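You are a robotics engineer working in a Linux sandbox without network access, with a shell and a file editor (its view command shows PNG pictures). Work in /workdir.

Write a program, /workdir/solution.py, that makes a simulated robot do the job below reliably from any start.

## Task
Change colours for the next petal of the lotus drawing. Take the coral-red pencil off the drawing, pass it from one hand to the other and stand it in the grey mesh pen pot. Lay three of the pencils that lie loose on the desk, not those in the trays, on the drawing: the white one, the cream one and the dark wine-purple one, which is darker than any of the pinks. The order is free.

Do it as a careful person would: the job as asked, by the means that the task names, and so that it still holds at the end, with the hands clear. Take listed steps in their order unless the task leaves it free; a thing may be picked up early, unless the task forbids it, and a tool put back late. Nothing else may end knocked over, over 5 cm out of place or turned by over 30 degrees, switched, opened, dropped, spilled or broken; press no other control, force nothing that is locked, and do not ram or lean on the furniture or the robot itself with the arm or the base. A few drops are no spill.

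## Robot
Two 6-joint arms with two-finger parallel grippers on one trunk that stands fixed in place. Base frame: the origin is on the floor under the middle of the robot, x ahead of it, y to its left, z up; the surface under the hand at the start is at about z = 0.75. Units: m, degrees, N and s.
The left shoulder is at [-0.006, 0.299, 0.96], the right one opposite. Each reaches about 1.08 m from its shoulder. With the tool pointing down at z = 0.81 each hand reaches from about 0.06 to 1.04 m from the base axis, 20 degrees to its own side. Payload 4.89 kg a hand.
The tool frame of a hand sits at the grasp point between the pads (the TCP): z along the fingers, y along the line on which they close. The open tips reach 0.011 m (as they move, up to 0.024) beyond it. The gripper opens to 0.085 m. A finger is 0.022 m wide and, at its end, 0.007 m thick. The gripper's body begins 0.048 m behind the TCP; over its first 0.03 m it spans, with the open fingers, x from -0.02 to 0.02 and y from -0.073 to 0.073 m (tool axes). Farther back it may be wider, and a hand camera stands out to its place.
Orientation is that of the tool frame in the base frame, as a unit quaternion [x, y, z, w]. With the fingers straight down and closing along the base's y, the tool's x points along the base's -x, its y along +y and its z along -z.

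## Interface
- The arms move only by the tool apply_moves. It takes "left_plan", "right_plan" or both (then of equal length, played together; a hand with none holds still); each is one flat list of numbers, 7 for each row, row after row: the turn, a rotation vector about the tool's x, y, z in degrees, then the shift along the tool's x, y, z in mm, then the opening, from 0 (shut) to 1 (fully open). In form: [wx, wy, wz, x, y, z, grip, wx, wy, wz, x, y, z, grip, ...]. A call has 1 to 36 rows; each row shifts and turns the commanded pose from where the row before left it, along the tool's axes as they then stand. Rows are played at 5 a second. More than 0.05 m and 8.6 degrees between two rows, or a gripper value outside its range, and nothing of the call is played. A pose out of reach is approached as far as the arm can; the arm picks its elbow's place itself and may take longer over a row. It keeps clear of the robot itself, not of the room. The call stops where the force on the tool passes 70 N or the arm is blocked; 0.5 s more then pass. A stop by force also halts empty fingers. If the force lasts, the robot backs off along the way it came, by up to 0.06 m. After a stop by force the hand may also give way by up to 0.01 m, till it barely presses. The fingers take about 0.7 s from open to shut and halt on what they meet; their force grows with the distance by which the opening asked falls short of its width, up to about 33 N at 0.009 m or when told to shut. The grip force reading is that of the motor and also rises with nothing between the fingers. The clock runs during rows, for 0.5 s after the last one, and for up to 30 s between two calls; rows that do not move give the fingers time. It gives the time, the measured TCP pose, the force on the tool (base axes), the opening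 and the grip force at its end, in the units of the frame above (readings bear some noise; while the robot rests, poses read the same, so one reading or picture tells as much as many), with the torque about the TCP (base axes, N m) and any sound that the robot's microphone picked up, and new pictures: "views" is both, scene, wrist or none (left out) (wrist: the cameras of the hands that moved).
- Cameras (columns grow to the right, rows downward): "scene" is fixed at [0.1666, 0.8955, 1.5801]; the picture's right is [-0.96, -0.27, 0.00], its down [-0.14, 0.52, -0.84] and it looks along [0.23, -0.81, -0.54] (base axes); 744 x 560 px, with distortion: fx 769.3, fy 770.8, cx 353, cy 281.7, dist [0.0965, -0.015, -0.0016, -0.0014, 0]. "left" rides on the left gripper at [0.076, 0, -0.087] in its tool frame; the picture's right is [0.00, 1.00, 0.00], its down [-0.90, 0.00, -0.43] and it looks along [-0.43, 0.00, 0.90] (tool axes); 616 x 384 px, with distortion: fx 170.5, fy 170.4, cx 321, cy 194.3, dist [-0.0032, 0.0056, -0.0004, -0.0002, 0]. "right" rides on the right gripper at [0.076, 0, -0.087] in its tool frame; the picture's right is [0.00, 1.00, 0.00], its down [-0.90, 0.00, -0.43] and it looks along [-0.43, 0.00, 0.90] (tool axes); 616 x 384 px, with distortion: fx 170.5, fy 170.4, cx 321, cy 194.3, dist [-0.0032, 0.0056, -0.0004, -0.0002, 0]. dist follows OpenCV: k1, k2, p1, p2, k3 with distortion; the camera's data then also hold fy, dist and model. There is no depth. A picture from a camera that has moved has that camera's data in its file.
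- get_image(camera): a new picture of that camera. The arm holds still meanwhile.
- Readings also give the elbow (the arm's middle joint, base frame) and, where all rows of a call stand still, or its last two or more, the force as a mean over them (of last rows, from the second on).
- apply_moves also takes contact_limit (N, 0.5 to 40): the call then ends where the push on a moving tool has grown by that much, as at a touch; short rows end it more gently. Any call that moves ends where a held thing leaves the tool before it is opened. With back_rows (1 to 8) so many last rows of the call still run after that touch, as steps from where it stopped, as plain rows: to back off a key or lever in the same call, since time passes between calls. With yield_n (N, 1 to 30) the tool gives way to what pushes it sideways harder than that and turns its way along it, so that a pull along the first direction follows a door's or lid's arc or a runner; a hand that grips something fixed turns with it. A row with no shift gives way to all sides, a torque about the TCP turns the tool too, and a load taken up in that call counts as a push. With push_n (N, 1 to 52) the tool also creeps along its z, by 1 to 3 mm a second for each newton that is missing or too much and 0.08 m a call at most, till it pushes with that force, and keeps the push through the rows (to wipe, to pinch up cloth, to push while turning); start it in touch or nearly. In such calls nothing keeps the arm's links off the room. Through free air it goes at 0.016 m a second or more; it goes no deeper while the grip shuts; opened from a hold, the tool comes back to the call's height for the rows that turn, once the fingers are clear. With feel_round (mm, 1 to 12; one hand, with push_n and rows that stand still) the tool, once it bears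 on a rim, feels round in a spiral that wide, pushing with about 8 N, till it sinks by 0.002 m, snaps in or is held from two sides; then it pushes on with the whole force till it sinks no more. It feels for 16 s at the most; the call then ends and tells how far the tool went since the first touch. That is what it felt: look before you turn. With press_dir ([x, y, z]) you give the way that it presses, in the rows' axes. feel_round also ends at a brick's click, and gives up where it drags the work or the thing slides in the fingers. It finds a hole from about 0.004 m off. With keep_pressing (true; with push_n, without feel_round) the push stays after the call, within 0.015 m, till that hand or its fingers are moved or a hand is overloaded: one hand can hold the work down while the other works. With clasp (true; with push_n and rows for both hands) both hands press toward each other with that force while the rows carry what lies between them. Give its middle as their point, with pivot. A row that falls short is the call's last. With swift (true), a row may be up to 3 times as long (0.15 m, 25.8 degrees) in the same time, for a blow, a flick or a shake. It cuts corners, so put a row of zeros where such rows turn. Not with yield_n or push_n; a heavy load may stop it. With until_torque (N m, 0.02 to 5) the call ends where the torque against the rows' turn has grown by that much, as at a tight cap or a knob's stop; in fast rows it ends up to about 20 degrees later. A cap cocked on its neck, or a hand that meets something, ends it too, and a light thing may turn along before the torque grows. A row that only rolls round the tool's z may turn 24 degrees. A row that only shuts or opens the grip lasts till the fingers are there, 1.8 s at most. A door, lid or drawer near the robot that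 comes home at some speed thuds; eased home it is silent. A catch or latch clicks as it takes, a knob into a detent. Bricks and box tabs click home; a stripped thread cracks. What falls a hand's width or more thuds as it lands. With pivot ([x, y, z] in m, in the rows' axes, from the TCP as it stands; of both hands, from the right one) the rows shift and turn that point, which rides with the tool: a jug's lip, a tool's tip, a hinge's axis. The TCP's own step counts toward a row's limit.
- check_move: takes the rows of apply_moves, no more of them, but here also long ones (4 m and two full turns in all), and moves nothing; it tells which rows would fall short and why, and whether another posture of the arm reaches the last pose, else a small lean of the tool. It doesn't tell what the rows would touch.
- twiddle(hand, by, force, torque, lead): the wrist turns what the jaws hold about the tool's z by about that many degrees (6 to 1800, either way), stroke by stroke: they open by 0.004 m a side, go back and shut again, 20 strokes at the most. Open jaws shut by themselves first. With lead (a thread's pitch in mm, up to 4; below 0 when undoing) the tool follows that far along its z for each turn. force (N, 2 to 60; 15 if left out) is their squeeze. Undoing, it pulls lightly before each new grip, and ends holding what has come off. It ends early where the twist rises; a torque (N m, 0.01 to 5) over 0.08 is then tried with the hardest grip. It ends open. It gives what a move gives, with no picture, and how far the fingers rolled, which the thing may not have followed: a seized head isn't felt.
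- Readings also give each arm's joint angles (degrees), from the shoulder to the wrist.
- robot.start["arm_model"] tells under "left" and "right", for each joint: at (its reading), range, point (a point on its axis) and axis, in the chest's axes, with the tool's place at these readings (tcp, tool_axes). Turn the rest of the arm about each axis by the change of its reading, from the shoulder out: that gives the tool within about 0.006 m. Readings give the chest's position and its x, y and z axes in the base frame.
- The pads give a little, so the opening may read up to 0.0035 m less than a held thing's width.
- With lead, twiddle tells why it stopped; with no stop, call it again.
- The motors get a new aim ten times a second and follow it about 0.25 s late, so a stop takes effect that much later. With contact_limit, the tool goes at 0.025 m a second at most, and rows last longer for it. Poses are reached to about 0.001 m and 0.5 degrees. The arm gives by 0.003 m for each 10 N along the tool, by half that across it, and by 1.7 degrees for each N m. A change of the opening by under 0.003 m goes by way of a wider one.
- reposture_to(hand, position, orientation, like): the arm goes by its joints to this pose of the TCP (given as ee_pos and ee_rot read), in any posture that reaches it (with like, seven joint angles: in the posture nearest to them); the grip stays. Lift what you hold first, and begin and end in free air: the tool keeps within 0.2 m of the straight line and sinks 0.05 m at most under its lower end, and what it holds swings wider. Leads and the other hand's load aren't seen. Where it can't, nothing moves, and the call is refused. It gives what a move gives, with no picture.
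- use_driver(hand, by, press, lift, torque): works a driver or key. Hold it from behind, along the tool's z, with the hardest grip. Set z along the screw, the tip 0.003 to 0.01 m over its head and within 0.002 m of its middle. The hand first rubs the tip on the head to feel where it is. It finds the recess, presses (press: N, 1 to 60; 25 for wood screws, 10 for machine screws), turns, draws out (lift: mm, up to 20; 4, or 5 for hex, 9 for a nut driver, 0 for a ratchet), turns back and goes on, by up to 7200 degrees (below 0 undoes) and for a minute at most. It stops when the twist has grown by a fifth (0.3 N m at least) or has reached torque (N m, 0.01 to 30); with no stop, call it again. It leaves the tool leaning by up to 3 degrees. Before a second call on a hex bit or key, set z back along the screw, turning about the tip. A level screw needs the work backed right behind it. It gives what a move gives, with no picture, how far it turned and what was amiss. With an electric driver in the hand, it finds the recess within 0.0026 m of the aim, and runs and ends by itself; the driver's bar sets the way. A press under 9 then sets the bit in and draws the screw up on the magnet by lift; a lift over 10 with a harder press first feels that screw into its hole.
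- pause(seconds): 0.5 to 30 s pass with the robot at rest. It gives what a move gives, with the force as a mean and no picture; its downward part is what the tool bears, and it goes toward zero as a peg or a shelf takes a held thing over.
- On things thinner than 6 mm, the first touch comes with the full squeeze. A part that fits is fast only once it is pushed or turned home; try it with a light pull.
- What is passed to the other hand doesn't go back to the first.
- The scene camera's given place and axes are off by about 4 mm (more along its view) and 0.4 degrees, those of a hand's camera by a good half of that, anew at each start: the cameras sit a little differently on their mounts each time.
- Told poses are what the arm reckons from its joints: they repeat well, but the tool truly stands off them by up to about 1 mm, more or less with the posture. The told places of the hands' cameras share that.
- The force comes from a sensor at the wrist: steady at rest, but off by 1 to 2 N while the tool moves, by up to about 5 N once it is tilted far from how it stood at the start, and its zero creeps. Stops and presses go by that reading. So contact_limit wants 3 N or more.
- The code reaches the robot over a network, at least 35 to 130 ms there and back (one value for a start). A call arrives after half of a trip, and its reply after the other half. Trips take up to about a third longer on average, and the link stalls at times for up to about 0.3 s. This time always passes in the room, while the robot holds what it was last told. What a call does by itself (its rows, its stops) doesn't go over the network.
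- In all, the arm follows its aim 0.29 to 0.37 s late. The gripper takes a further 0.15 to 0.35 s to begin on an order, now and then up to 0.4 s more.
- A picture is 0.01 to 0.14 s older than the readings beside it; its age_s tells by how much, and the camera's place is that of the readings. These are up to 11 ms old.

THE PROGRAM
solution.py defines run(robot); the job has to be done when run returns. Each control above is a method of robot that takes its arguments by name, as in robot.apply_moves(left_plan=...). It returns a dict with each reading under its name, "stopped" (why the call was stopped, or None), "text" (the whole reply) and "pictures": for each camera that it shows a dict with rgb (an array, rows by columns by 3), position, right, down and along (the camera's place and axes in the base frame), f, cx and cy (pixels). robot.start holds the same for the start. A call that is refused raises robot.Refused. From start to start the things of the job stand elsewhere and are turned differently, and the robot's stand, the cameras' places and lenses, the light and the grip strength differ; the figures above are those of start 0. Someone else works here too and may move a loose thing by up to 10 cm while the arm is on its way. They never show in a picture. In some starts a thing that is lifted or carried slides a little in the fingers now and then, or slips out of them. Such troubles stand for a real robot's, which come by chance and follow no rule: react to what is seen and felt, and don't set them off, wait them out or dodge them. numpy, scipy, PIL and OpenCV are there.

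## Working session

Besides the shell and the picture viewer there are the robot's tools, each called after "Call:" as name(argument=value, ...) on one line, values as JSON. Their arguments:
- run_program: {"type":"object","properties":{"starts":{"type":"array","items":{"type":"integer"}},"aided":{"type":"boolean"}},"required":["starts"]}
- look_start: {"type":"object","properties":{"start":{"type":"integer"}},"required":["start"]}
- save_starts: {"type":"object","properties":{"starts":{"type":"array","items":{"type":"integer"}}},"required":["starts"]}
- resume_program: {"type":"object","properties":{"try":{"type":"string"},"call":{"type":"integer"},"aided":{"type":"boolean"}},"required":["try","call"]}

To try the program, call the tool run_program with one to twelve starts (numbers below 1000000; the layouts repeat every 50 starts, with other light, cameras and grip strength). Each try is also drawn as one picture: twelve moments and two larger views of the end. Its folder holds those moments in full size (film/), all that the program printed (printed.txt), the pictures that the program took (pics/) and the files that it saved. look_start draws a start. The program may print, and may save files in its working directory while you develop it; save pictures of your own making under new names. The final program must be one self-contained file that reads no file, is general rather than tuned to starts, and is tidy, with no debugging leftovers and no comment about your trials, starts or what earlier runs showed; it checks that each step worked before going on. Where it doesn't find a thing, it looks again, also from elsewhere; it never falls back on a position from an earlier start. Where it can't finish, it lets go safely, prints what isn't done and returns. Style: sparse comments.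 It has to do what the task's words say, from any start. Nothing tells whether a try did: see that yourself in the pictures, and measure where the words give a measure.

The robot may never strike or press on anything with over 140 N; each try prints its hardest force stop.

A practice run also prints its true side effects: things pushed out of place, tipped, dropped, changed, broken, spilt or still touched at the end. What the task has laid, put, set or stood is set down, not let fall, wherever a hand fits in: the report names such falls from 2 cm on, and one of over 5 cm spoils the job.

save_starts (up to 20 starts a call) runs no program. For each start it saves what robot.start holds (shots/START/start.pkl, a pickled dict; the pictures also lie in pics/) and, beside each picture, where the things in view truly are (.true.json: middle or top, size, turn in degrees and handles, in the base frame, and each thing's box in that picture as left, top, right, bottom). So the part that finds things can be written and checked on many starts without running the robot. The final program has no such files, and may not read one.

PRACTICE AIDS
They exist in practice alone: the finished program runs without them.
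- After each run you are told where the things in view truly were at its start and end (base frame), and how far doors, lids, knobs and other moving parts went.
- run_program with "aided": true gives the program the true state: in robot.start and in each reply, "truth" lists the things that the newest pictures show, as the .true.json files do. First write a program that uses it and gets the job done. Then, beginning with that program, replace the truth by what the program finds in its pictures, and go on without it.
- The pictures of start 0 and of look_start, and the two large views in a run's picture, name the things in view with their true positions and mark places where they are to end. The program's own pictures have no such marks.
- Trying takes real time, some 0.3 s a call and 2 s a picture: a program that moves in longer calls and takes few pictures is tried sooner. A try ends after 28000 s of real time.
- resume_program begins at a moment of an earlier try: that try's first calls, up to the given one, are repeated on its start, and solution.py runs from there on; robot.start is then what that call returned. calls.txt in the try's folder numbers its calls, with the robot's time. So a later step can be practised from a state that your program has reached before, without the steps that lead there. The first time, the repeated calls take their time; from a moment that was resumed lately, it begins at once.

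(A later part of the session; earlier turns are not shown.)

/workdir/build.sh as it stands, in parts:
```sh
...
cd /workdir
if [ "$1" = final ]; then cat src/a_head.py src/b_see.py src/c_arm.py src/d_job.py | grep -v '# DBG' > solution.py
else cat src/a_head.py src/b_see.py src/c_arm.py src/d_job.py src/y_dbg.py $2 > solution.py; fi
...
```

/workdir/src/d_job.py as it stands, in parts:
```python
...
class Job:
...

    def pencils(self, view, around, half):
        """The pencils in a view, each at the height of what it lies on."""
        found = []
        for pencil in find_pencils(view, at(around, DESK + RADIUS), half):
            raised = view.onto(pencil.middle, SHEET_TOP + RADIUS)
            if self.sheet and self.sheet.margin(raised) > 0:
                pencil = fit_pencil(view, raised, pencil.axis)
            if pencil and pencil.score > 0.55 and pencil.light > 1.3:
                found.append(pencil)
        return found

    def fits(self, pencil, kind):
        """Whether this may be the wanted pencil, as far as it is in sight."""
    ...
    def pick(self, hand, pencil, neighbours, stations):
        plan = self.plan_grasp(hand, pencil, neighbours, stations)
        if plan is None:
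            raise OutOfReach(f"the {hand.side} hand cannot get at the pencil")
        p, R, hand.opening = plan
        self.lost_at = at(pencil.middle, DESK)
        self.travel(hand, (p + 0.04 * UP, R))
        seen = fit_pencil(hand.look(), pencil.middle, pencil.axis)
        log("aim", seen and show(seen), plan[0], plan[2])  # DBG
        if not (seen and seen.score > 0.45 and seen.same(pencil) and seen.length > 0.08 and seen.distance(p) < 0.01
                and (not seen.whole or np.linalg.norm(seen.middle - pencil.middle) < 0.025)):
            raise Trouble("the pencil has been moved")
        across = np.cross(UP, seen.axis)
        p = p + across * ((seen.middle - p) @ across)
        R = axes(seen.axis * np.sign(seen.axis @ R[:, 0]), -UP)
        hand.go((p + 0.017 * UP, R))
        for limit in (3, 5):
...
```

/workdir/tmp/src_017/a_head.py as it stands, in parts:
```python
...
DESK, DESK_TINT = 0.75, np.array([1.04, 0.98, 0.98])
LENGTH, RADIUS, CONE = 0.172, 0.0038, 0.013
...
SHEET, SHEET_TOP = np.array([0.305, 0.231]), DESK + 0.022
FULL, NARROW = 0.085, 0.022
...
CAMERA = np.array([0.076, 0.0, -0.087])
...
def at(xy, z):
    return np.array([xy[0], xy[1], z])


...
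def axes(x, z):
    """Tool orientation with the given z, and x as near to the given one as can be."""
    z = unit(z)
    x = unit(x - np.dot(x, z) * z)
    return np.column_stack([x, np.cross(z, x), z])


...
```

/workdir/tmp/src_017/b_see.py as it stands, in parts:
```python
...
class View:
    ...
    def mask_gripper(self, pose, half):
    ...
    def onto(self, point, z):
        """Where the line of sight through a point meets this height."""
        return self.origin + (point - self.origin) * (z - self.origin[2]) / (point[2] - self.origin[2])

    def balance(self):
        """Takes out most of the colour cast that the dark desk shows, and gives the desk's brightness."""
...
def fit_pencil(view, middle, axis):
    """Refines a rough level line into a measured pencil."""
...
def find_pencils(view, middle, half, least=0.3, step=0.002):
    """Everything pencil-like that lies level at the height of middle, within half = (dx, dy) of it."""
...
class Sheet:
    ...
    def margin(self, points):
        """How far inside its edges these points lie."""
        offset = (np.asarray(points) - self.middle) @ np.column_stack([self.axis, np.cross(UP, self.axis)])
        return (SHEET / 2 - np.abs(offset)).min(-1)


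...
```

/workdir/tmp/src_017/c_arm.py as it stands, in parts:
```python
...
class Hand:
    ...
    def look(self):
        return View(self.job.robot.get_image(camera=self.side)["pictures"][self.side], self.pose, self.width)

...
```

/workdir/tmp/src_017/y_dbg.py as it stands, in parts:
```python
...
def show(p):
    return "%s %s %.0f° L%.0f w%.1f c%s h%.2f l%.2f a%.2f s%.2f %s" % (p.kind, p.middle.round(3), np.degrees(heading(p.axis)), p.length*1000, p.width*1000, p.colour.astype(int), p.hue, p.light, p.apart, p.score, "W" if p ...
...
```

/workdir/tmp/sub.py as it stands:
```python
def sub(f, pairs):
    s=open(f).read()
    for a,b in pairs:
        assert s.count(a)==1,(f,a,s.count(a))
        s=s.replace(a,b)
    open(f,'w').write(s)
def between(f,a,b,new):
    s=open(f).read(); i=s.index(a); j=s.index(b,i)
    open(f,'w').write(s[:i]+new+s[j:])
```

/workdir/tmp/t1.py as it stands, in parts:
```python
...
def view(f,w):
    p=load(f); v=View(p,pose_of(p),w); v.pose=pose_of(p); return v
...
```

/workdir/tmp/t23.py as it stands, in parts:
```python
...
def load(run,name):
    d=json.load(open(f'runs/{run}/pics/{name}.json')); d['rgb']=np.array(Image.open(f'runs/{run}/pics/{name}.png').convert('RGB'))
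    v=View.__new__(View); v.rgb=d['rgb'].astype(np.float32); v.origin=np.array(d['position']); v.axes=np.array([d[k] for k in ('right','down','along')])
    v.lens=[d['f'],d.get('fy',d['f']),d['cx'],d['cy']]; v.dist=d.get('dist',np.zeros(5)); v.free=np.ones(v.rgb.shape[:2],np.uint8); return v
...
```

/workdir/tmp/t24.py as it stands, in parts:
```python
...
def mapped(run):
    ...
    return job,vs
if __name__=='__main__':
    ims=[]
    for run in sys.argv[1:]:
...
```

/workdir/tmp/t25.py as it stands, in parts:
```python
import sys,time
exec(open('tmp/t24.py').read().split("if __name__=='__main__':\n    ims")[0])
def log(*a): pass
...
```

```bash
cd /workdir; for s in 45 36 37 40 46 16; do echo "== $s"; grep -E "INJECT|^aim" runs/018_start$s/log.txt | cut -c1-75 | tr '\n' ';' | sed 's/c\[[^;]*;/;/g'; echo; done; for s in 40 45; do echo; awk '/INJECT/{n++} n==2' runs/018_start$s/log.txt | grep -v -E "^pot|map (red|wine)|near (red|wine)" | head -16 | cut -c1-130; done
```

```text
== 45
aim red [ 0.877 -0.218  0.776] 76° L166 w7.5 ;INJECT 41.7 [-0.3799 -0.1079  0.8558] 72;aim red [ 0.51  -0.272  0.754] 55° L168 w7.0 ;aim pale [ 0.573 -0.02   0.754] 107° L164 w6.5 ;INJECT 184.3 [-0.1089 -0.092   0.8161] 25;aim pale [ 0.49  -0.261  0.754] -87° L171 w7.0 ;aim wine [ 0.407 -0.05   0.754] -102° L173 w6.0 ;INJECT 360.1 [-0.0225 -0.0449  0.8161] 10;aim wine [ 0.849 -0.187  0.776] -159° L171 w7.5 ;aim pale [ 0.697 -0.215  0.754] -148° L152 w8.0 ;
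== 36
aim red [ 0.929 -0.213  0.776] 76° L166 w8.0 ;INJECT 40.5 [-0.2235 -0.1331  0.8166] 40;aim red [ 0.751 -0.21   0.754] -139° L159 w7.5 ;aim pale [ 0.545 -0.358  0.754] 117° L174 w7.5 ;INJECT 131.1 [-0.2454 -0.1557  0.8166] 25;aim pale [ 0.67  -0.288  0.754] -155° L174 w7.5 ;aim pale [ 0.447 -0.059  0.754] 143° L169 w7.0 ;INJECT 183.7 [-0.0827 -0.0794  0.8172] 25;aim pale [ 0.862 -0.201  0.776] -155° L168 w6.5 ;aim wine [ 0.439 -0.284  0.754] 84° L170 w5.5 ;INJECT 262.4 [-0.0821 -0.0803  0.8156] 25;aim wine [ 0.886 -0.193  0.776] 25° L156 w8.0 ;
== 37
aim red [ 0.877 -0.168  0.776] 75° L166 w7.5 ;INJECT 41.4 [-0.3546 -0.2317  0.8166] 39;aim red [ 0.552 -0.293  0.754] 39° L166 w7.0 ;aim pale [ 0.456 -0.141  0.754] -131° L173 w7.0 ;INJECT 122.6 [-0.3206 -0.1842  0.8167] 24;aim pale [ 0.562 -0.249  0.754] -154° L171 w7.5 ;aim pale [0.481 0.255 0.754] -144° L168 w7.0 ;INJECT 171.0 [-0.4095  0.1206  0.8171] 24;aim pale [0.484 0.116 0.754] -152° L168 w7.5 ;aim wine [0.405 0.11  0.754] 165° L173 w7.0 ;INJECT 229.5 [-0.1086 -0.0886  0.8152] 24;aim wine [ 0.742 -0.179  0.754] -159° L212 w5.0 ;
== 40
aim red [ 0.83  -0.216  0.776] 76° L165 w7.5 ;INJECT 39.2 [-0.0974 -0.0268  0.8168] 40;aim red [ 0.795 -0.18   0.776] 59° L160 w7.5 ;aim pale [ 0.421 -0.057  0.754] 158° L171 w6.5 ;INJECT 135.8 [-0.0816 -0.0806  0.8171] 25;aim pale [0.332 0.087 0.754] 17° L162 w5.5 ;aim wine [ 0.372 -0.151  0.754] 159° L171 w5.5 ;INJECT 281.1 [-0.1869 -0.1281  0.8172] 25;aim wine [ 0.597 -0.281  0.754] -155° L171 w6.5 ;
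== 46
aim red [ 0.881 -0.265  0.776] 76° L171 w7.5 ;INJECT 43.4 [-0.3033 -0.201   0.8165] 40;aim red [ 0.622 -0.355  0.754] 40° L171 w6.5 ;aim pale [ 0.451 -0.104  0.754] -157° L177 w7.0 ;INJECT 123.7 [-0.4205 -0.0455  0.8163] 24;aim pale [ 0.466 -0.161  0.754] -156° L177 w7.5 ;aim pale [0.47  0.029 0.754] -59° L172 w6.5 ;INJECT 178.5 [-0.2569 -0.1619  0.8168] 25;aim pale [ 0.586 -0.362  0.754] -155° L172 w7.0 ;aim wine [ 0.401 -0.41   0.754] -146° L176 w4.5 ;INJECT 227.3 [-0.3406 -0.1763  0.8159] 26;aim wine [ 0.497 -0.376  0.754] -151° L176 w6.0 ;
== 16
aim red [ 0.828 -0.268  0.776] 75° L170 w7.5 ;INJECT 38.0 [-0.1668 -0.0848  0.8162] 40;aim red [ 0.74  -0.209  0.776] 40° L170 w7.5 ;aim pale [ 0.518 -0.334  0.754] -67° L173 w7.0 ;INJECT 127.5 [-0.1321 -0.1054  0.817 ] 10;aim pale [ 0.645 -0.289  0.754] 10° L168 w8.0 ;aim pale [0.53  0.09  0.754] 176° L171 w7.5 ;INJECT 177.9 [-0.3754 -0.0136  0.8164] 5;aim pale [ 0.485 -0.132  0.754] -176° L168 w7.0 ;aim wine [ 0.441 -0.145  0.754] 176° L176 w6.0 ;INJECT 255.6 [-0.2451 -0.1549  0.8159] 25;aim wine [ 0.557 -0.346  0.754] -155° L176 w6.0 ;

INJECT 135.8 [-0.0816 -0.0806  0.8171] 25
TROUBLE 137.9 the pencil slipped out of the right hand
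PIC 19 right 143.7 0.0852 [ 0.8122 -0.1891  0.9626]
  near pale [ 0.65  -0.179  0.754] 34° L100 w6.0 c[192 189 187] h-1.05 l4.77 a0.93 s0.92 part True
PIC 20 right 146.0 0.0852 [ 0.7021 -0.1583  0.8872]
  near pale [ 0.643 -0.186  0.754] -147° L132 w6.0 c[191 188 185] h-0.59 l4.81 a0.95 s0.93 W False
PIC 21 right 149.9 0.0852 [0.3707 0.1379 0.8872]
  near pale [0.332 0.088 0.754] 17° L165 w6.5 c[209 191 157] h-1.85 l3.30 a1.00 s0.89 W True
PIC 22 right 152.5 0.0224 [0.3319 0.0871 0.815 ]
aim pale [0.332 0.087 0.754] 17° L162 w5.5 c[215 204 176] h-2.79 l3.95 a0.92 s0.90 W [0.3321 0.0877 0.7744] 0.022
stop 156.6 stopped in row 12 (right hand): the force on the tool changed by as much as was asked; the commanded pose now lies on t
touch [-0.0001  0.     -0.0001]
PIC 23 right 170.7 0.0076 [ 0.8171 -0.1279  0.8159]
over [ 0.8175 -0.1282  0.7964] Sheet(middle=array([ 0.847, -0.123,  0.772]), axis=array([0.9877, 0.1564, 0.    ]), score=0.6176478
stop 173.9 stopped in row 11 (right hand): the force on the tool changed by as much as was asked; the commanded pose now lies on t
down 0.0011999999999999789 0.0076

INJECT 184.3 [-0.1089 -0.092   0.8161] 25
TROUBLE 186.2 the pencil slipped out of the right hand
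PIC 34 right 190.7 0.085 [ 0.8329 -0.2019  0.9632]
  near pale [ 0.699 -0.239  0.754] 26° L119 w6.0 c[174 164 142] h-2.29 l4.68 a0.99 s0.91 W False
PIC 35 right 192.8 0.085 [ 0.858  -0.1368  1.0635]
sheet Sheet(middle=array([ 0.895, -0.123,  0.772]), axis=array([0.9848, 0.1736, 0.    ]), score=0.9059087179957271)
PIC 36 right 195.3 0.085 [ 0.7665 -0.1308  0.9923]
PIC 37 right 197.9 0.085 [ 0.615  -0.1305  0.9935]
PIC 38 right 200.2 0.085 [ 0.4668 -0.1298  0.9932]
PIC 39 left 206.3 0.085 [0.4657 0.2691 0.9933]
PIC 40 left 208.6 0.085 [0.6067 0.2702 0.9939]
  map pale [ 0.705 -0.241  0.754] 21° L128 w7.5 c[204 192 166] h-2.13 l4.01 a0.94 s0.89 W
  map pale [ 0.49  -0.259  0.754] -87° L171 w7.0 c[213 209 205] h-0.79 l3.91 a1.00 s0.91 W
PIC 41 right 214.5 0.085 [ 0.5422 -0.239   0.8852]
  near pale [ 0.49  -0.259  0.754] -86° L170 w7.5 c[245 245 241] h-3.67 l3.38 a1.00 s0.89 W True
  near pale [ 0.71  -0.237  0.754] -157° L140 w8.0 c[243 239 215] h-5.43 l3.36 a0.96 s0.87 W True
```

```bash
cd /workdir; PYTHONPATH=tmp python3 - <<'E'
from sub import *
sub('src/d_job.py',[
('''    def pencils(self, view, around, half):
        """The pencils in a view, each at the height of what it lies on."""
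        found = []
        for pencil in find_pencils(view, at(around, DESK + RADIUS), half):
            raised = view.onto(pencil.middle, SHEET_TOP + RADIUS)
            if self.sheet and self.sheet.margin(raised) > 0:
                pencil = fit_pencil(view, raised, pencil.axis)
''','''    def completed(self, pencil):
        """A pale pencil that runs onto the drawing fades against the paper; this gives it its whole length."""
        if pencil and pencil.kind == "pale" and pencil.apart > 0.55 and pencil.length < LENGTH - 0.015:
            first, last = self.sheet.margin(pencil.middle + np.outer((-0.5, 0.5), pencil.axis) * pencil.length)
            if max(first, last) > -0.02 and abs(last - first) > 0.03:
                inward = np.copysign((LENGTH - pencil.length) / 2, last - first)
                return replace(pencil, middle=pencil.middle + inward * pencil.axis, length=LENGTH)
        return pencil

    def pencils(self, view, around, half):
        """The pencils in a view, each at the height of what it lies on."""
        found = []
        for pencil in map(self.completed, find_pencils(view, at(around, DESK + RADIUS), half)):
            raised = view.onto(pencil.middle, SHEET_TOP + RADIUS)
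            if self.sheet.margin(raised) > 0:
                pencil = self.completed(fit_pencil(view, raised, pencil.axis))
'''),
("        seen = fit_pencil(hand.look(), pencil.middle, pencil.axis)\n","        seen = self.completed(fit_pencil(hand.look(), pencil.middle, pencil.axis))\n"),
])
E
./build.sh dev; cat > tmp/t26.py <<'E'
import sys,glob,re
exec(open('tmp/t24.py').read().split("if __name__=='__main__':\n    ims")[0])
def full(run,n):
    v=load(run,n); R=np.column_stack([-(0.9*v.axes[1]+0.43*v.axes[2]),v.axes[0],0.9*v.axes[2]-0.43*v.axes[1]])
    v.mask_gripper((v.origin-R@CAMERA,R),FULL/2); v.desk=v.balance(); return v
if sys.argv[1]=='false':
    from multiprocessing import Pool
    def f(run):
        try: job,vs=mapped(run)
        except Exception as e: return run,repr(e)
        return run,[show(p) for p in job.loose if job.fits(p,'pale') and (p.whole or p.length>0.15) and (p.length==LENGTH or job.sheet.margin(p.middle)>-0.03)]
    for r,o in Pool(6).map(f,[d.split('/')[-1] for b in ('012','013','017') for d in glob.glob(f'runs/{b}_*')]):
        if o: print(r,o)
else:
  for run,pics in (('018_start40',(19,20)),('018_start45',(34,36,37,41))):
    job,_=mapped(run); names=sorted(f.split('/')[-1][:-4] for f in glob.glob(f'runs/{run}/pics/*.png'))[3:]
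    for k in pics:
        v=full(run,names[k-1])
        print(run,k,[show(p) for p in job.pencils(v,job.sheet.middle+[-0.15,-0.08,0],(0.24,0.24)) if job.fits(p,'pale')])
E
python3 tmp/t26.py x; python3 tmp/t26.py false
```

```text
1146 solution.py
018_start40 19 ['pale [ 0.68  -0.159  0.754] 34° L172 w6.0 c[192 190 187] h-1.11 l4.77 a0.93 s0.92 part']
018_start40 20 ['pale [ 0.661 -0.175  0.754] -147° L172 w6.0 c[190 186 183] h-0.77 l4.79 a0.95 s0.93 W']
018_start45 34 ['pale [ 0.723 -0.228  0.754] 26° L172 w6.5 c[175 166 142] h-2.49 l4.70 a0.99 s0.91 W']
018_start45 36 ['pale [ 0.726 -0.232  0.754] 23° L172 w6.5 c[208 194 166] h-2.06 l4.38 a0.99 s0.91 W']
018_start45 37 ['pale [ 0.727 -0.233  0.754] 21° L172 w8.0 c[204 192 165] h-2.17 l4.00 a0.95 s0.89 W']
018_start45 41 ['pale [ 0.725 -0.231  0.754] -157° L172 w8.5 c[243 239 215] h-5.26 l3.36 a0.96 s0.87 W']
```

```bash
cd /workdir && ls && cat build.sh && wc -l src/* && cat tmp/fault3.py
```

```text
build.sh
pics
runs
shots
solution.py
src
start0
tmp
#!/bin/bash
cd /workdir
if [ "$1" = final ]; then cat src/a_head.py src/b_see.py src/c_arm.py src/d_job.py | grep -v '# DBG' > solution.py
else cat src/a_head.py src/b_see.py src/c_arm.py src/d_job.py src/y_dbg.py $2 > solution.py; fi
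python3 -m py_compile solution.py && rm -rf __pycache__; python3 -m pyflakes solution.py 2>/dev/null; wc -l solution.py
   76 src/a_head.py
  293 src/b_see.py
  179 src/c_arm.py
  585 src/d_job.py
   13 src/y_dbg.py
   90 src/z_aided.py
 1236 total


# injected drops
_carry, _play = Job.carry, Hand.play
def carry(self, hand, goal):
    if not hasattr(self, "rng"):
        self.rng, self.dropped = np.random.default_rng(int(1e4 * np.abs(self.robot.start["right_ee_pos"]).sum())), set()
    key = (self.passed, len(self.laid))
    self.countdown = None if key in self.dropped else int(self.rng.integers(0, 24))
    self.dropped.add(key)
    try:
        _carry(self, hand, goal)
    finally:
        self.countdown = None
def play(self, rows, **o):
    job = self.job
    k = getattr(job, "countdown", None)
    if k is None or not self.holding:
        return _play(self, rows, **o)
    if k >= len(rows):
        job.countdown -= len(rows)
        return _play(self, rows, **o)
    job.countdown = None
    cut = [list(r) for r in rows[:k]] + [[*r[:6], 0.2] for r in (rows[k:k + 3] + [[0] * 7] * 5)[:5]]
    job.state = job.robot.apply_moves(**{self.side + "_plan": [float(v) for r in cut[:36] for v in r]})
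    log("INJECT", job.state["clock"], self.pose[0] - [*job.sheet.middle[:2], 0], round(np.degrees(heading(-self.pose[1][:, 0]))))
    return _play(self, [[0] * 7] * 4)
Job.carry, Hand.play = carry, play
```

```bash
cd /workdir && cat src/d_job*
```

```text
# ---------------------------------------------------------------- the job

class Job:
    def __init__(self, robot):
        self.robot, self.state = robot, robot.start
        self.left, self.right = self.hands = Hand(self, "left"), Hand(self, "right")
        self.sheet = self.pot = None
        self.standing = None       # the coral pencil in the pot, relative to the pot
        self.loose, self.laid = [], []
        self.missed = []           # places where a grasp failed
        self.lost_at = None
        self.passed = self.potted = False
        self.surveys = 0

    def note(self, state):
        self.state = state
        if state["stopped"]: log("stop", state["clock"], state["stopped"][:130], self.left.width, self.right.width)  # DBG
        for hand in self.hands:
            if hand.holding and hand.width < 0.002:
                p, R = hand.pose
                hand.held, self.lost_at = None, at(p + R @ hand.held.mean(0), DESK)
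                raise Trouble(f"the pencil slipped out of the {hand.side} hand")

    # ---- getting about

    def room(self, hand, p, R, load=True):
        """The gap between a hand at this pose and the pot with what stands in it."""
        if self.pot is None:
            return 1.0
        centres, radii = hand.spheres(p, R, load)
        offset = centres - self.pot
        gap = np.hypot(np.maximum(np.hypot(*offset.T[:2]) - POT_RADIUS, 0), np.maximum(centres[:, 2] - POT_RIM, 0))
        if self.standing:
            gap = np.minimum(gap, np.linalg.norm(offset[:, None] - self.standing.points(15), axis=2).min(1) - 0.01)
        return (gap - radii).min()

    def travel(self, hand, goal, floor=CARRY, step=0.04):
        """Moves by the lowest way that keeps above floor, off the pot and within the arm's range."""
        start = hand.pose
        need = min(0.015, self.room(hand, *start) - 0.002, self.room(hand, *goal) - 0.002)
        ways = []
        for rise, aside in product((0, 0.04, 0.08, 0.13), (0, 0.06, 0.12)):
            ends = [hand.arm.drawn_in(p + UP * max(0, floor + rise - hand.lowest(p, R)), R) for p, R in (start, goal)]
            if aside:
                middle = (ends[0][0] + ends[1][0]) / 2
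                away = unit(at(middle - (hand.arm.base if self.pot is None else self.pot), 0))
                ends.insert(1, (middle + aside * away, next(hand.arm.blend(*ends, [0.5]))))
            way = [start, *ends, goal]
            way = [b for a, b in zip(way, way[1:]) if np.linalg.norm(a[0] - b[0]) + np.abs(a[1] - b[1]).max() > 0.003]
            path = hand.arm.path([start, *way], 0.02)
            bottom = min(floor, hand.lowest(*start), hand.lowest(*goal)) - 0.004
            fault = max(max(need - self.room(hand, *pose), bottom - hand.lowest(*pose),
                            -0.01 * hand.arm.slack(*pose)) for pose in path)
            ways.append((fault, way))
            if fault <= 0:
                break
        fault, way = min(ways, key=lambda w: w[0])
        if len(ways) > 1: log("detour", hand.side, len(ways), fault, start[0], goal[0])  # DBG
        if way:
            hand.go(*way, step=step)

    def park(self, hand):
        if not hand.holding and np.linalg.norm(hand.pose[0] - hand.rest[0]) > 0.02:
            self.travel(hand, hand.rest, POT_RIM + 0.02)

    def make_way(self, hand):
        self.park(self.left if hand is self.right else self.right)

    def look_at(self, hand, point, height, way=None, tilt=0):
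        """A view of this point from about so high above it, slanting as much as the arm's reach asks."""
        self.make_way(hand)
        if not hand.holding:
            hand.opening = FULL
        way = heading(point - hand.arm.base) if way is None else way
        for rise, lean in product((0, 0.04, 0.08), np.radians([tilt, 12, 24, 36, -15, -30])):
            R = axes(-level(way), np.sin(lean) * level(way) - np.cos(lean) * UP)
            p = point + (height + rise) * (UP - np.tan(1.25 * lean + 0.09) * level(way)) - R @ CAMERA
            if hand.arm.slack(p, R) > 10 and self.room(hand, p, R) > 0.02:
                break
        else:
            raise OutOfReach(f"the {hand.side} hand has no place to look from")
        self.travel(hand, (p, R), min(hand.lowest(p, R), POT_RIM + 0.02))
        view = hand.look()
        if self.pot is not None:
            self.sight_pot(view, self.pot, 0.14)
        return view

    # ---- finding things

    def sight_pot(self, view, around, within):
        """Notes the pot's place if this view shows it clearly; tells whether it does."""
        pot, score = find_pot(view, around, within)
        log("pot", pot, round(score, 2))  # DBG
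        clear = score > 0.5 and np.linalg.norm((pot - view.origin)[:2]) < 0.32
        if clear:
            self.pot = pot
        return clear

    def locate_pot(self):
        """Looks until the pot has been seen from close by; gives that view."""
        places = [at(xy, DESK) for xy in product((0.45, 0.57), (0.28, 0.06, 0.46, -0.15))]
        for place in ([] if self.pot is None else [self.pot]) + places:
            for _ in range(2):
                view = self.look_at(self.left, place, 0.32, tilt=12)
                pot, score = find_pot(view, place, 0.25)
                log("locate", pot, round(score, 2))  # DBG
                if score > 0.5 and np.linalg.norm(pot - place) < 0.08:
                    self.pot = pot
                    return view
                if score < 0.35:
                    break
                place = pot
        raise Missing("the pen pot is not to be found")

    def note_sheet(self, sheet):
        """Takes the drawing's new place, and the pencils on it to have gone along."""
        old, self.sheet = self.sheet, sheet
        if old and np.linalg.norm(sheet.middle - old.middle) > 0.02:
            turn = turned(UP, np.arcsin(np.cross(old.axis, sheet.axis)[2]))
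            for pencil in self.laid:
                pencil.middle, pencil.axis = sheet.middle + turn @ (pencil.middle - old.middle), turn @ pencil.axis

    def locate_sheet(self):
        """Looks until the whole drawing has been seen; gives that view."""
        places = [at(xy, SHEET_TOP) for xy in product((0.88, 0.65), (-0.12, -0.4, 0.12))]
        for place in ([self.sheet.middle] if self.sheet else []) + places:
            for height in (0.36, 0.42):
                view = self.look_at(self.right, place, height)
                sheet = find_sheet(view, place, 0.25)
                log("sheet", sheet)  # DBG
                if sheet.score > 0.55 and np.linalg.norm(sheet.middle - place) < 0.1:
                    self.note_sheet(sheet)
                    return view
                if sheet.score < 0.35:
                    break
                place = sheet.middle
        raise Missing("the drawing is not to be found")

    def completed(self, pencil):
        """A pale pencil that runs onto the drawing fades against the paper; this gives it its whole length."""
        if pencil and pencil.kind == "pale" and pencil.apart > 0.55 and pencil.length < LENGTH - 0.015:
            first, last = self.sheet.margin(pencil.middle + np.outer((-0.5, 0.5), pencil.axis) * pencil.length)
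            if max(first, last) > -0.02 and abs(last - first) > 0.03:
                inward = np.copysign((LENGTH - pencil.length) / 2, last - first)
                return replace(pencil, middle=pencil.middle + inward * pencil.axis, length=LENGTH)
        return pencil

    def pencils(self, view, around, half):
        """The pencils in a view, each at the height of what it lies on."""
        found = []
        for pencil in map(self.completed, find_pencils(view, at(around, DESK + RADIUS), half)):
            raised = view.onto(pencil.middle, SHEET_TOP + RADIUS)
            if self.sheet.margin(raised) > 0:
                pencil = self.completed(fit_pencil(view, raised, pencil.axis))
            if pencil and pencil.score > 0.55 and pencil.light > 1.3:
                found.append(pencil)
        return found

    def fits(self, pencil, kind):
        """Whether this may be the wanted pencil, as far as it is in sight."""
        if pencil.kind != kind or any(pencil.same(other, 0.012) for other in self.laid):
            return False
        shortest = 0.06 if not pencil.whole else 0.155 if pencil.raised or pencil.width > 0.0085 else 0.135
        # Coral is told from carmine and from the trays' rims by its hue and brightness.
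        return (pencil.width < 0.0105 and shortest < pencil.length < 0.195 and (pencil.raised or pencil.apart > 0.55)
                and (kind != "red" or 0.03 < pencil.hue < 0.11 and pencil.light > 3.3))

    def remember(self, pencils):
        for pencil in pencils:
            twins = [other for other in self.loose if other.same(pencil)]
            if pencil.whole or not any(other.whole for other in twins):
                self.loose = [other for other in self.loose if not other.same(pencil)] + [pencil]

    def survey(self):
        """Maps the desk, from other places each time."""
        self.loose = []
        y = (-0.13, -0.35, 0.05)[self.surveys % 3]
        self.surveys += 1
        self.remember(self.pencils(self.locate_sheet(), self.sheet.middle, (0.25, 0.3)))
        stops = [(self.right, (x, y)) for x in (0.72, 0.57, 0.42)]
        if self.surveys > 1:
            stops += [(self.left, (x, y + 0.4)) for x in (0.42, 0.56)]
        for hand, xy in stops:
            self.remember(self.pencils(self.look_at(hand, at(xy, DESK), 0.33, way=0), xy, (0.18, 0.46)))
        for p in self.loose: log("  map", show(p)) if p.kind != "other" and p.apart > 0.4 or p.middle[2] > SHEET_TOP and p.score > 0.75 else 0  # DBG

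    def examine(self, hand, kind, place, height):
        """The wanted pencil near this place, seen whole and from close by, and its neighbours."""
        for _ in range(3):
            seen = self.pencils(self.look_at(hand, place, height), place, (0.24, 0.24))
            matches = [pencil for pencil in seen if self.fits(pencil, kind)]
            for p in seen: log("  near", show(p), any(p is m for m in matches)) if p.kind != "other" and p.apart > 0.4 or p.middle[2] > SHEET_TOP and p.score > 0.75 else 0  # DBG
            if not matches:
                return None
            pencil = min(matches, key=lambda p: self.rank(p, kind, place))
            if pencil.whole and np.linalg.norm((pencil.middle - place)[:2]) < 0.05 and height < 0.25:
                return pencil, [other for other in seen if not other.same(pencil, 0.005)]
            place, height = pencil.middle, 0.22
        return None

    def rank(self, pencil, kind, place):
        """The darkest is the wine-purple one; otherwise the nearest, and a lost one before one that lay there."""
        if kind == "wine":
            return pencil.light
        return (pencil.distance(place) + 0.05 * (not pencil.whole) - (kind == "red" and pencil.raised)
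                + 0.1 * any(pencil.same(other) for other in self.loose))

    def seek(self, hand, kind):
        """Looks where the pencil was lost or last seen, and then all over the desk."""
        if self.lost_at is not None:
            place, self.lost_at = self.lost_at, None
            if found := self.examine(hand, kind, place, 0.3):
                return found
        for again in range(4):
            if again:
                self.survey()
            matches = [pencil for pencil in self.loose if self.fits(pencil, kind)]
            matches.sort(key=lambda p: (p.raised != (kind == "red"), self.rank(p, kind, hand.pose[0])))
            for rough in matches[:3]:
                self.loose = [other for other in self.loose if other is not rough]
                if found := (self.examine(hand, kind, rough.middle, 0.22)
                             or self.examine(hand, kind, rough.middle, 0.34)):
                    return found
        raise Missing(f"no {kind} pencil is to be found")

    # ---- picking up and laying down

    def plan_grasp(self, hand, pencil, neighbours, stations):
        """The pose at the desk and the opening that keep the fingers off other things; None if out of reach."""
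        best = None
        for (order, station), flip, opening in product(enumerate(stations), (1, -1), (NARROW, 0.017)):
            hand.opening = opening
            p = pencil.middle + station * pencil.axis + (TIPS - RADIUS) * UP
            R = downward(heading(-flip * pencil.axis))
            slack = min(hand.arm.slack(p + rise * UP, R) for rise in (0, 0.05))
            room = min(self.room(hand, p + rise * UP, R) for rise in (0, 0.025, 0.05))
            if slack < 3 or room < 0:
                continue
            fingers = product((-0.011, 0, 0.011), np.linspace(-1, 1, 7) * (opening / 2 + 0.007))
            prints = p + np.array(list(fingers)) @ R.T[:2]
            gaps = [other.distance(prints).min() - RADIUS for other in neighbours]
            if not pencil.raised:
                gaps.append(-self.sheet.margin(prints).max())
            cost = (0.1 * order + 0.7 * (opening < NARROW) + 400 * max(0, 0.004 - min(gaps, default=1))
                    + 80 * max(0, 0.025 - room) + 0.05 * max(0, 25 - slack)
                    + 0.08 * Rotation.from_matrix(R.T @ hand.pose[1]).magnitude()
                    + sum(np.linalg.norm(p - place) < 0.008 for place in self.missed))
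            if best is None or cost < best[0]:
                best = cost, p, R, opening
        return best and best[1:]

    def pick(self, hand, pencil, neighbours, stations):
        plan = self.plan_grasp(hand, pencil, neighbours, stations)
        if plan is None:
            raise OutOfReach(f"the {hand.side} hand cannot get at the pencil")
        p, R, hand.opening = plan
        self.lost_at = at(pencil.middle, DESK)
        self.travel(hand, (p + 0.04 * UP, R))
        seen = self.completed(fit_pencil(hand.look(), pencil.middle, pencil.axis))
        log("aim", seen and show(seen), plan[0], plan[2])  # DBG
        if not (seen and seen.score > 0.45 and seen.same(pencil) and seen.length > 0.08 and seen.distance(p) < 0.01
                and (not seen.whole or np.linalg.norm(seen.middle - pencil.middle) < 0.025)):
            raise Trouble("the pencil has been moved")
        across = np.cross(UP, seen.axis)
        p = p + across * ((seen.middle - p) @ across)
        R = axes(seen.axis * np.sign(seen.axis @ R[:, 0]), -UP)
        hand.go((p + 0.017 * UP, R))
        for limit in (3, 5):
            hand.feel(at((0, 0), DESK + TIPS - 0.006 - hand.pose[0][2]), limit=limit)
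            if hand.pose[0][2] < p[2] + 0.0035:
                break
            hand.shift(0.003 * UP)
        else:
            self.missed.append(p)
            raise Trouble("something lies under the fingers")
        log("touch", hand.pose[0] - p)  # DBG
        hand.shift(0.0012 * UP)
        if not hand.pinch():
            self.missed.append(p)
            raise Trouble("the fingers did not close on one pencil")
        hand.held = PINCH + np.outer((pencil.points() - p) @ R[:, 0], X)
< truncated lines 283-287 >
...nd):
        """The pose that lays the held pencil well inside the drawing and apart from the others."""
        along, across = self.sheet.axis, np.cross(UP, self.sheet.axis)
        options = []
        for s, t, way in product(span(0.13, 0.01), span(0.09, 0.01), (along, -along, across, -across)):
            pencil = Pencil(self.sheet.middle + s * along + t * across + RADIUS * UP, way)
            margin = self.sheet.margin(pencil.points()).min()
            gap = min((other.distance(pencil.points(9)).min() for other in self.laid), default=1)
            if margin < 0.008 or gap < 0.026:
                continue
            R = downward(heading(way))
            p = at(pencil.middle - R @ hand.held.mean(0), SHEET_TOP + TIPS)
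            slack = min(hand.arm.slack(p + rise * UP, R) for rise in (0, 0.06))
            if slack > 3:
                cost = (abs(t) + 0.3 * abs(s + 0.03) + 0.1 * (way is not along) + 2 * max(0, 0.03 - margin)
                        + 6 * max(0, 0.038 - gap) + 0.004 * max(0, 20 - slack)
                        + 0.1 * sum(np.linalg.norm(p - place) < 0.03 for place in self.missed))
                options.append((cost, p, R, pencil))
        if not options:
            raise Trouble("no free place on the drawing is within reach")
        return min(options, key=lambda option: option[0])[1:]

    def carry(self, hand, goal):
        """Takes a load to or from the drawing by the way that has the fewest other pencils under it."""
        def risk(way):
            lines = np.array([p + np.linspace(*hand.held, 9) @ R.T for p, R in hand.arm.path([hand.pose, *way], 0.03)])
            gaps = np.ones(len(lines))
            for other in self.loose:
                if not other.raised and other.kind not in NAMES:
                    gaps = np.minimum(gaps, other.distance(lines).min(1))
            return np.sum(0.06 + np.clip(1 - gaps / 0.05, 0, 1) ** 2)

        along, ways = self.sheet.axis, [[goal]]
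        over_sheet = max(hand.pose, goal, key=lambda pose: self.sheet.margin(pose[0]))[1]
        for side, angle, back in product(span(0.08, 0.04), np.radians(span(30, 15)), (0.2, 0.27)):
            edge = self.sheet.middle - SHEET[0] / 2 * along + side * np.cross(UP, along)
            ahead = turned(UP, angle) @ along
            R = axes(np.copysign(1, ahead @ over_sheet[:, 0]) * ahead, -UP)
            lane = [(at(edge + s * ahead - R @ hand.held.mean(0), CARRY + TIPS + 0.002), R) for s in (-back, 0.06)]
            if all(hand.arm.slack(*pose) > 5 and self.room(hand, *pose) > 0.015 for pose in lane):
                ways.append(sorted(lane, key=lambda pose: np.linalg.norm(pose[0] - hand.pose[0])) + [goal])
        for pose in min(ways, key=risk):
            self.travel(hand, pose, step=0.03)

    def set_down(self, hand, height):
        """Lowers the held pencil until it lies at this height, lets go and lifts the hand."""
        for limit in (3, 8):
            hand.feel(at((0, 0), height + TIPS - 0.008 - hand.pose[0][2]), limit=limit)
            above = hand.pose[0][2] - TIPS - height
            log("down", above, hand.width)  # DBG
            if above < 0.005:
                break
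        if not -0.006 < above < 0.011:
            self.missed.append(at(hand.pose[0], height + TIPS))
            raise Trouble("the pencil did not come down where it should")
        hand.shift(0.0015 * UP)
        hand.release()
        hand.shift(0.06 * UP)

    def lies_on_sheet(self, pencil):
        """Whether a look from just above shows this pencil on the drawing; notes where exactly."""
        hand = self.right
        hand.opening = NARROW
        out = unit(at(pencil.middle - hand.arm.base, 0))
        R = downward(heading(pencil.axis * np.sign(pencil.axis @ out)))
        spots = [pencil.middle - back * out + (TIPS + height) * UP
                 for back, height in ((0, 0.057), (0.015, 0.04), (0.03, 0.057), (0.05, 0.04), (0.07, 0.057))]
        for p in [p for p in spots if hand.arm.slack(p, R) > 3][:2]:
            self.travel(hand, (p, R))
            view, across = hand.look(), np.cross(UP, pencil.axis)
            for aside in (0, 0.007, -0.007, 0.014, -0.014):
                seen = fit_pencil(view, pencil.middle + aside * across, pencil.axis)
                log("laid", aside, seen and show(seen))  # DBG
                if (seen and seen.score > 0.55 and self.sheet.margin(seen.middle) > 0.015
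                        and not any(seen.same(other) for other in self.laid if other is not pencil)):
                    pencil.middle = pencil.middle + across * ((seen.middle - pencil.middle) @ across)
                    return True
        return False

    def lay(self, kind):
        hand = self.right
        if not hand.holding:
            self.pick(hand, *self.seek(hand, kind), MIDDLE_FIRST)
        for _ in range(3):
            p, R, pencil = self.plan_place(hand)
            self.carry(hand, (at(p, CARRY + TIPS + 0.002), R))
            sheet = find_sheet(hand.look(), self.sheet.middle, 0.12, np.degrees(heading(self.sheet.axis)) + span(30, 5))
            log("over", p, sheet)  # DBG
            if sheet.score < 0.18:
                self.locate_sheet()
            elif np.linalg.norm(sheet.middle - self.sheet.middle) > 0.03:
                self.note_sheet(sheet)
            else:
                break
        else:
            raise Trouble("the drawing does not show under the hand")
        self.set_down(hand, SHEET_TOP)
        if not self.lies_on_sheet(pencil):
            self.lost_at = at(pencil.middle, DESK)
            raise Trouble("the pencil does not show on the drawing")
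        self.laid.append(replace(pencil, task=kind))

    # ---- the coral pencil

    def hand_over(self):
        """The right hand offers the pencil point up, and the left takes it by that end."""
        giver, taker = self.right, self.left
        way = unit(Y + UP)
        R = axes(way * np.sign(giver.held[1, 0]), Y - UP)
        self.carry(giver, (MEETING - R @ PINCH, R))
        taker.opening = 0.045
        self.travel(taker, (MEETING + 0.17 * way, axes(-X, -way)), POT_RIM + 0.02)
        giver.measure_held()
        p, R = giver.pose
        s = np.concatenate([np.linspace(-0.07, -0.045, 6), np.linspace(0.015, 0.055, 12)])
        lines = np.array(list(product(span(0.008, 0.001), np.radians(span(40, 1)))))
        score = red_along(taker.look(), p + R @ PINCH + np.outer(lines[:, 0], R[:, 2]),
                          np.array([turned(X, angle) @ way for angle in lines[:, 1]]), s)
        offset, swing = lines[score > score.max() - 0.03].mean(0) if score.max() > 0.4 else (0, 0)
        reach = max(abs(giver.held[1, 0]) - 0.016, 0.042)
        log("offer", giver.held[:, 0], score.max(), offset, np.degrees(swing))  # DBG
        grasp = p + R @ PINCH + offset * R[:, 2] + reach * turned(X, swing) @ way
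        way = turned(X, np.clip(swing, -0.17, 0.17)) @ way
        taker.go((grasp + 0.055 * way, axes(-X, -way)))
        taker.feel(grasp - taker.pose[0], step=0.005, limit=4)
        short = (taker.pose[0] - grasp) @ way
        if short > 0.012 or not taker.pinch():
            raise Trouble("the left hand did not get hold of the pencil")
        point = short + reach - abs(giver.held[1, 0])
        taker.held = np.outer([point + LENGTH, point], UP)
        giver.held, self.passed = None, True
        giver.grip(0.03)
        giver.shift(-0.06 * R[:, 2])
        self.park(giver)

    def plan_stand(self, hand):
        """The pose that has the pencil's blunt end on the pot's floor, leaning much as it will rest."""
        axis = unit(hand.held[1] - hand.held[0])
        now = hand.pose[1]
        options = []
        for side, spin in product(np.radians(range(0, 360, 30)), np.radians(range(0, 360, 30))):
            up = np.cos(LEAN) * UP + np.sin(LEAN) * level(side)
            R = turned(up, spin) @ axes(level(side), up) @ axes(Y, axis).T
            p = self.pot - 0.018 * level(side) - R @ hand.held[0]
            slack = min(hand.arm.slack(p + out * up, R) for out in (0, ENTRY))
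            room = self.room(hand, p, R, load=False)
            if slack > 3 and room > 0.003 and hand.lowest(p, R, load=False) > CARRY:
                cost = (Rotation.from_matrix(now.T @ R).magnitude() + 0.05 * max(0, 25 - slack)
                        + 100 * max(0, 0.015 - room) + max(0, -R[0, 2]))
                options.append((cost, p, R, up))
        if not options:
            raise OutOfReach("the pot is out of reach with this hold")
        return min(options, key=lambda option: option[0])[1:]

    def stand(self):
        hand = self.left
        trusted = hand.crosswise       # held so, the pencil goes in with the pot out of the camera's sight
        for _ in range(5):
            p, R, up = self.plan_stand(hand)
            self.travel(hand, (p + ENTRY * up, R), POT_RIM + 0.015, step=0.03)
            if self.sight_pot(hand.measure_held(), self.pot, 0.14) or trusted:
                p, R, up = self.plan_stand(hand)
                log("entry", hand.held.ravel(), p + ENTRY * up - hand.pose[0], up)  # DBG
                if np.linalg.norm(p + ENTRY * up - hand.pose[0]) > 0.025:
                    continue
                hand.go((p + ENTRY * up, R), step=0.015)
                if not hand.feel((0.025 - ENTRY) * up, step=0.005):
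                    hand.feel(-0.055 * up, step=0.003)
                log("stood", (hand.pose[0] - p) @ up)  # DBG
                if (hand.pose[0] - p) @ up < 0.045:
                    hand.release(0.07, rows=8)
                    hand.shift(-0.06 * R[:, 2])
                    self.lost_at = at(self.pot, DESK)
                    return
                hand.go((p + ENTRY * up, R), step=0.015)
            self.locate_pot()
            trusted = True
        raise OutOfReach("the pencil does not go into the pot with this hold")

    def in_pot(self):
        """Whether views from two sides show the coral pencil standing in the pot."""
        self.standing = self.standing or Pencil(0.08 * UP, UP)
        for turn in (0.7, -0.7):
            sights = [(self.locate_pot(), self.pot)]
            way = heading(self.pot - self.left.arm.base) + turn
            sights.append((self.look_at(self.left, self.pot, 0.32, way, tilt=12), self.pot))
            if found := find_standing(sights):
                self.standing = replace(found, middle=found.middle - self.pot)
                log("standing", found.middle, found.axis, found.score)  # DBG
                self.lost_at, self.potted = None, True
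                return True
        self.standing = None
        return False

    def pot_coral(self):
        if not (self.left.holding or self.right.holding):
            if self.passed and self.in_pot():
                return
            # Once passed, the pencil stays with the left hand.
            hand, stations = (self.left, POINT_FIRST) if self.passed else (self.right, POINT_FREE)
            self.pick(hand, *self.seek(hand, "red"), stations)
        if self.right.holding:
            self.hand_over()
        try:
            self.stand()
        except OutOfReach:
            self.put_aside(self.left)
            raise
        if not self.in_pot():
            raise Trouble("the pencil does not show in the pot")

    # ---- keeping at it

    def back_off(self):
        """After trouble: empty hands open and draw back, a loaded one rises."""
        for hand in sorted(self.hands, key=lambda h: h.holding):
            if hand.holding:
                hand.shift(UP * max(0.005, CARRY - hand.lowest(*hand.pose)))
            elif hand.lowest(*hand.pose) < 1.0:
                hand.grip(max(hand.opening, NARROW))
                hand.shift(-0.06 * hand.pose[1][:, 2])

    def put_aside(self, hand):
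        """Sets a held pencil down on the bare desk in front of the robot, as far from other things as can be."""
        R = downward(0) if hand.crosswise else axes(-X, -2.5 * Y - UP)
        ends, back = hand.held @ R.T, -0.06 * R[:, 2]
        options = []
        for xy in product((0.42, 0.47, 0.52), span(0.4, 0.04)):
            p = at(xy - ends.mean(0)[:2], DESK - ends[:, 2].min() + RADIUS)
            line = p + np.linspace(*ends, 9)
            gaps = [other.distance(line).min() for other in self.loose] + [-self.sheet.margin(line).max()]
            room = min(self.room(hand, p, R), self.room(hand, p + back, R))
            if hand.arm.slack(p, R) > 5 and room > 0.02:
                options.append((min(*gaps, room, 0.1) - 0.05 * np.linalg.norm(p - hand.pose[0]), p))
        if not options:
            raise OutOfReach("there is no place to set the pencil down")
        p = max(options, key=lambda option: option[0])[1]
        self.make_way(hand)
        self.travel(hand, (p + (CARRY - DESK) * UP, R), step=0.03)
        hand.feel((DESK - CARRY - 0.01) * UP)
        hand.shift(0.0015 * UP)
        hand.release()
        hand.shift(back)
        hand.shift(0.08 * UP)
        self.lost_at = at(p + ends.mean(0), DESK)

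    def attempt(self, step, *arguments, tries=7):
        """Runs a step until it works; tells whether it did."""
        for _ in range(tries):
            try:
                step(*arguments)
                return True
            except Missing as why:
                print(f"Giving up: {why}.")
                break
            except (Trouble, self.robot.Refused) as why:
                print(f"Trying again: {why}.")
                log("TROUBLE", self.state["clock"], why)  # DBG
                with suppress(Trouble, self.robot.Refused):
                    self.back_off()
        for hand in self.hands:
            if hand.holding:
                with suppress(Trouble, self.robot.Refused):
                    self.put_aside(hand)
        self.lost_at = None
        return False

    def recheck(self):
        """Forgets those pencils that are no longer on the drawing."""
        self.locate_sheet()
        self.laid = [pencil for pencil in self.laid if self.lies_on_sheet(pencil)]

    def unlaid(self):
        wanted = ["pale", "pale", "wine"]
        for pencil in self.laid:
            wanted.remove(pencil.task)
        return wanted

    def run(self):
        self.attempt(self.locate_pot, tries=2)
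        if self.attempt(self.survey, tries=2):
            for _ in range(2):
                if self.pot is not None and not self.potted:
                    self.attempt(self.pot_coral)
                for kind in self.unlaid():
                    self.attempt(self.lay, kind)
                self.attempt(self.recheck, tries=2)
                if self.potted and not self.unlaid():
                    break
        for hand in self.hands:
            self.attempt(self.park, hand, tries=2)
        if not self.potted:
            print("Not done: the coral pencil is not standing in the pot.")
        for kind in self.unlaid():
            print(f"Not done: {NAMES[kind]} is not on the drawing.")


def run(robot):
    Job(robot).run()
```

```bash
cd /workdir && ./build.sh dev tmp/fault3.py && ls runs | tail -5
```

```text
1174 solution.py
018_start36
018_start37
018_start40
018_start45
018_start46
```

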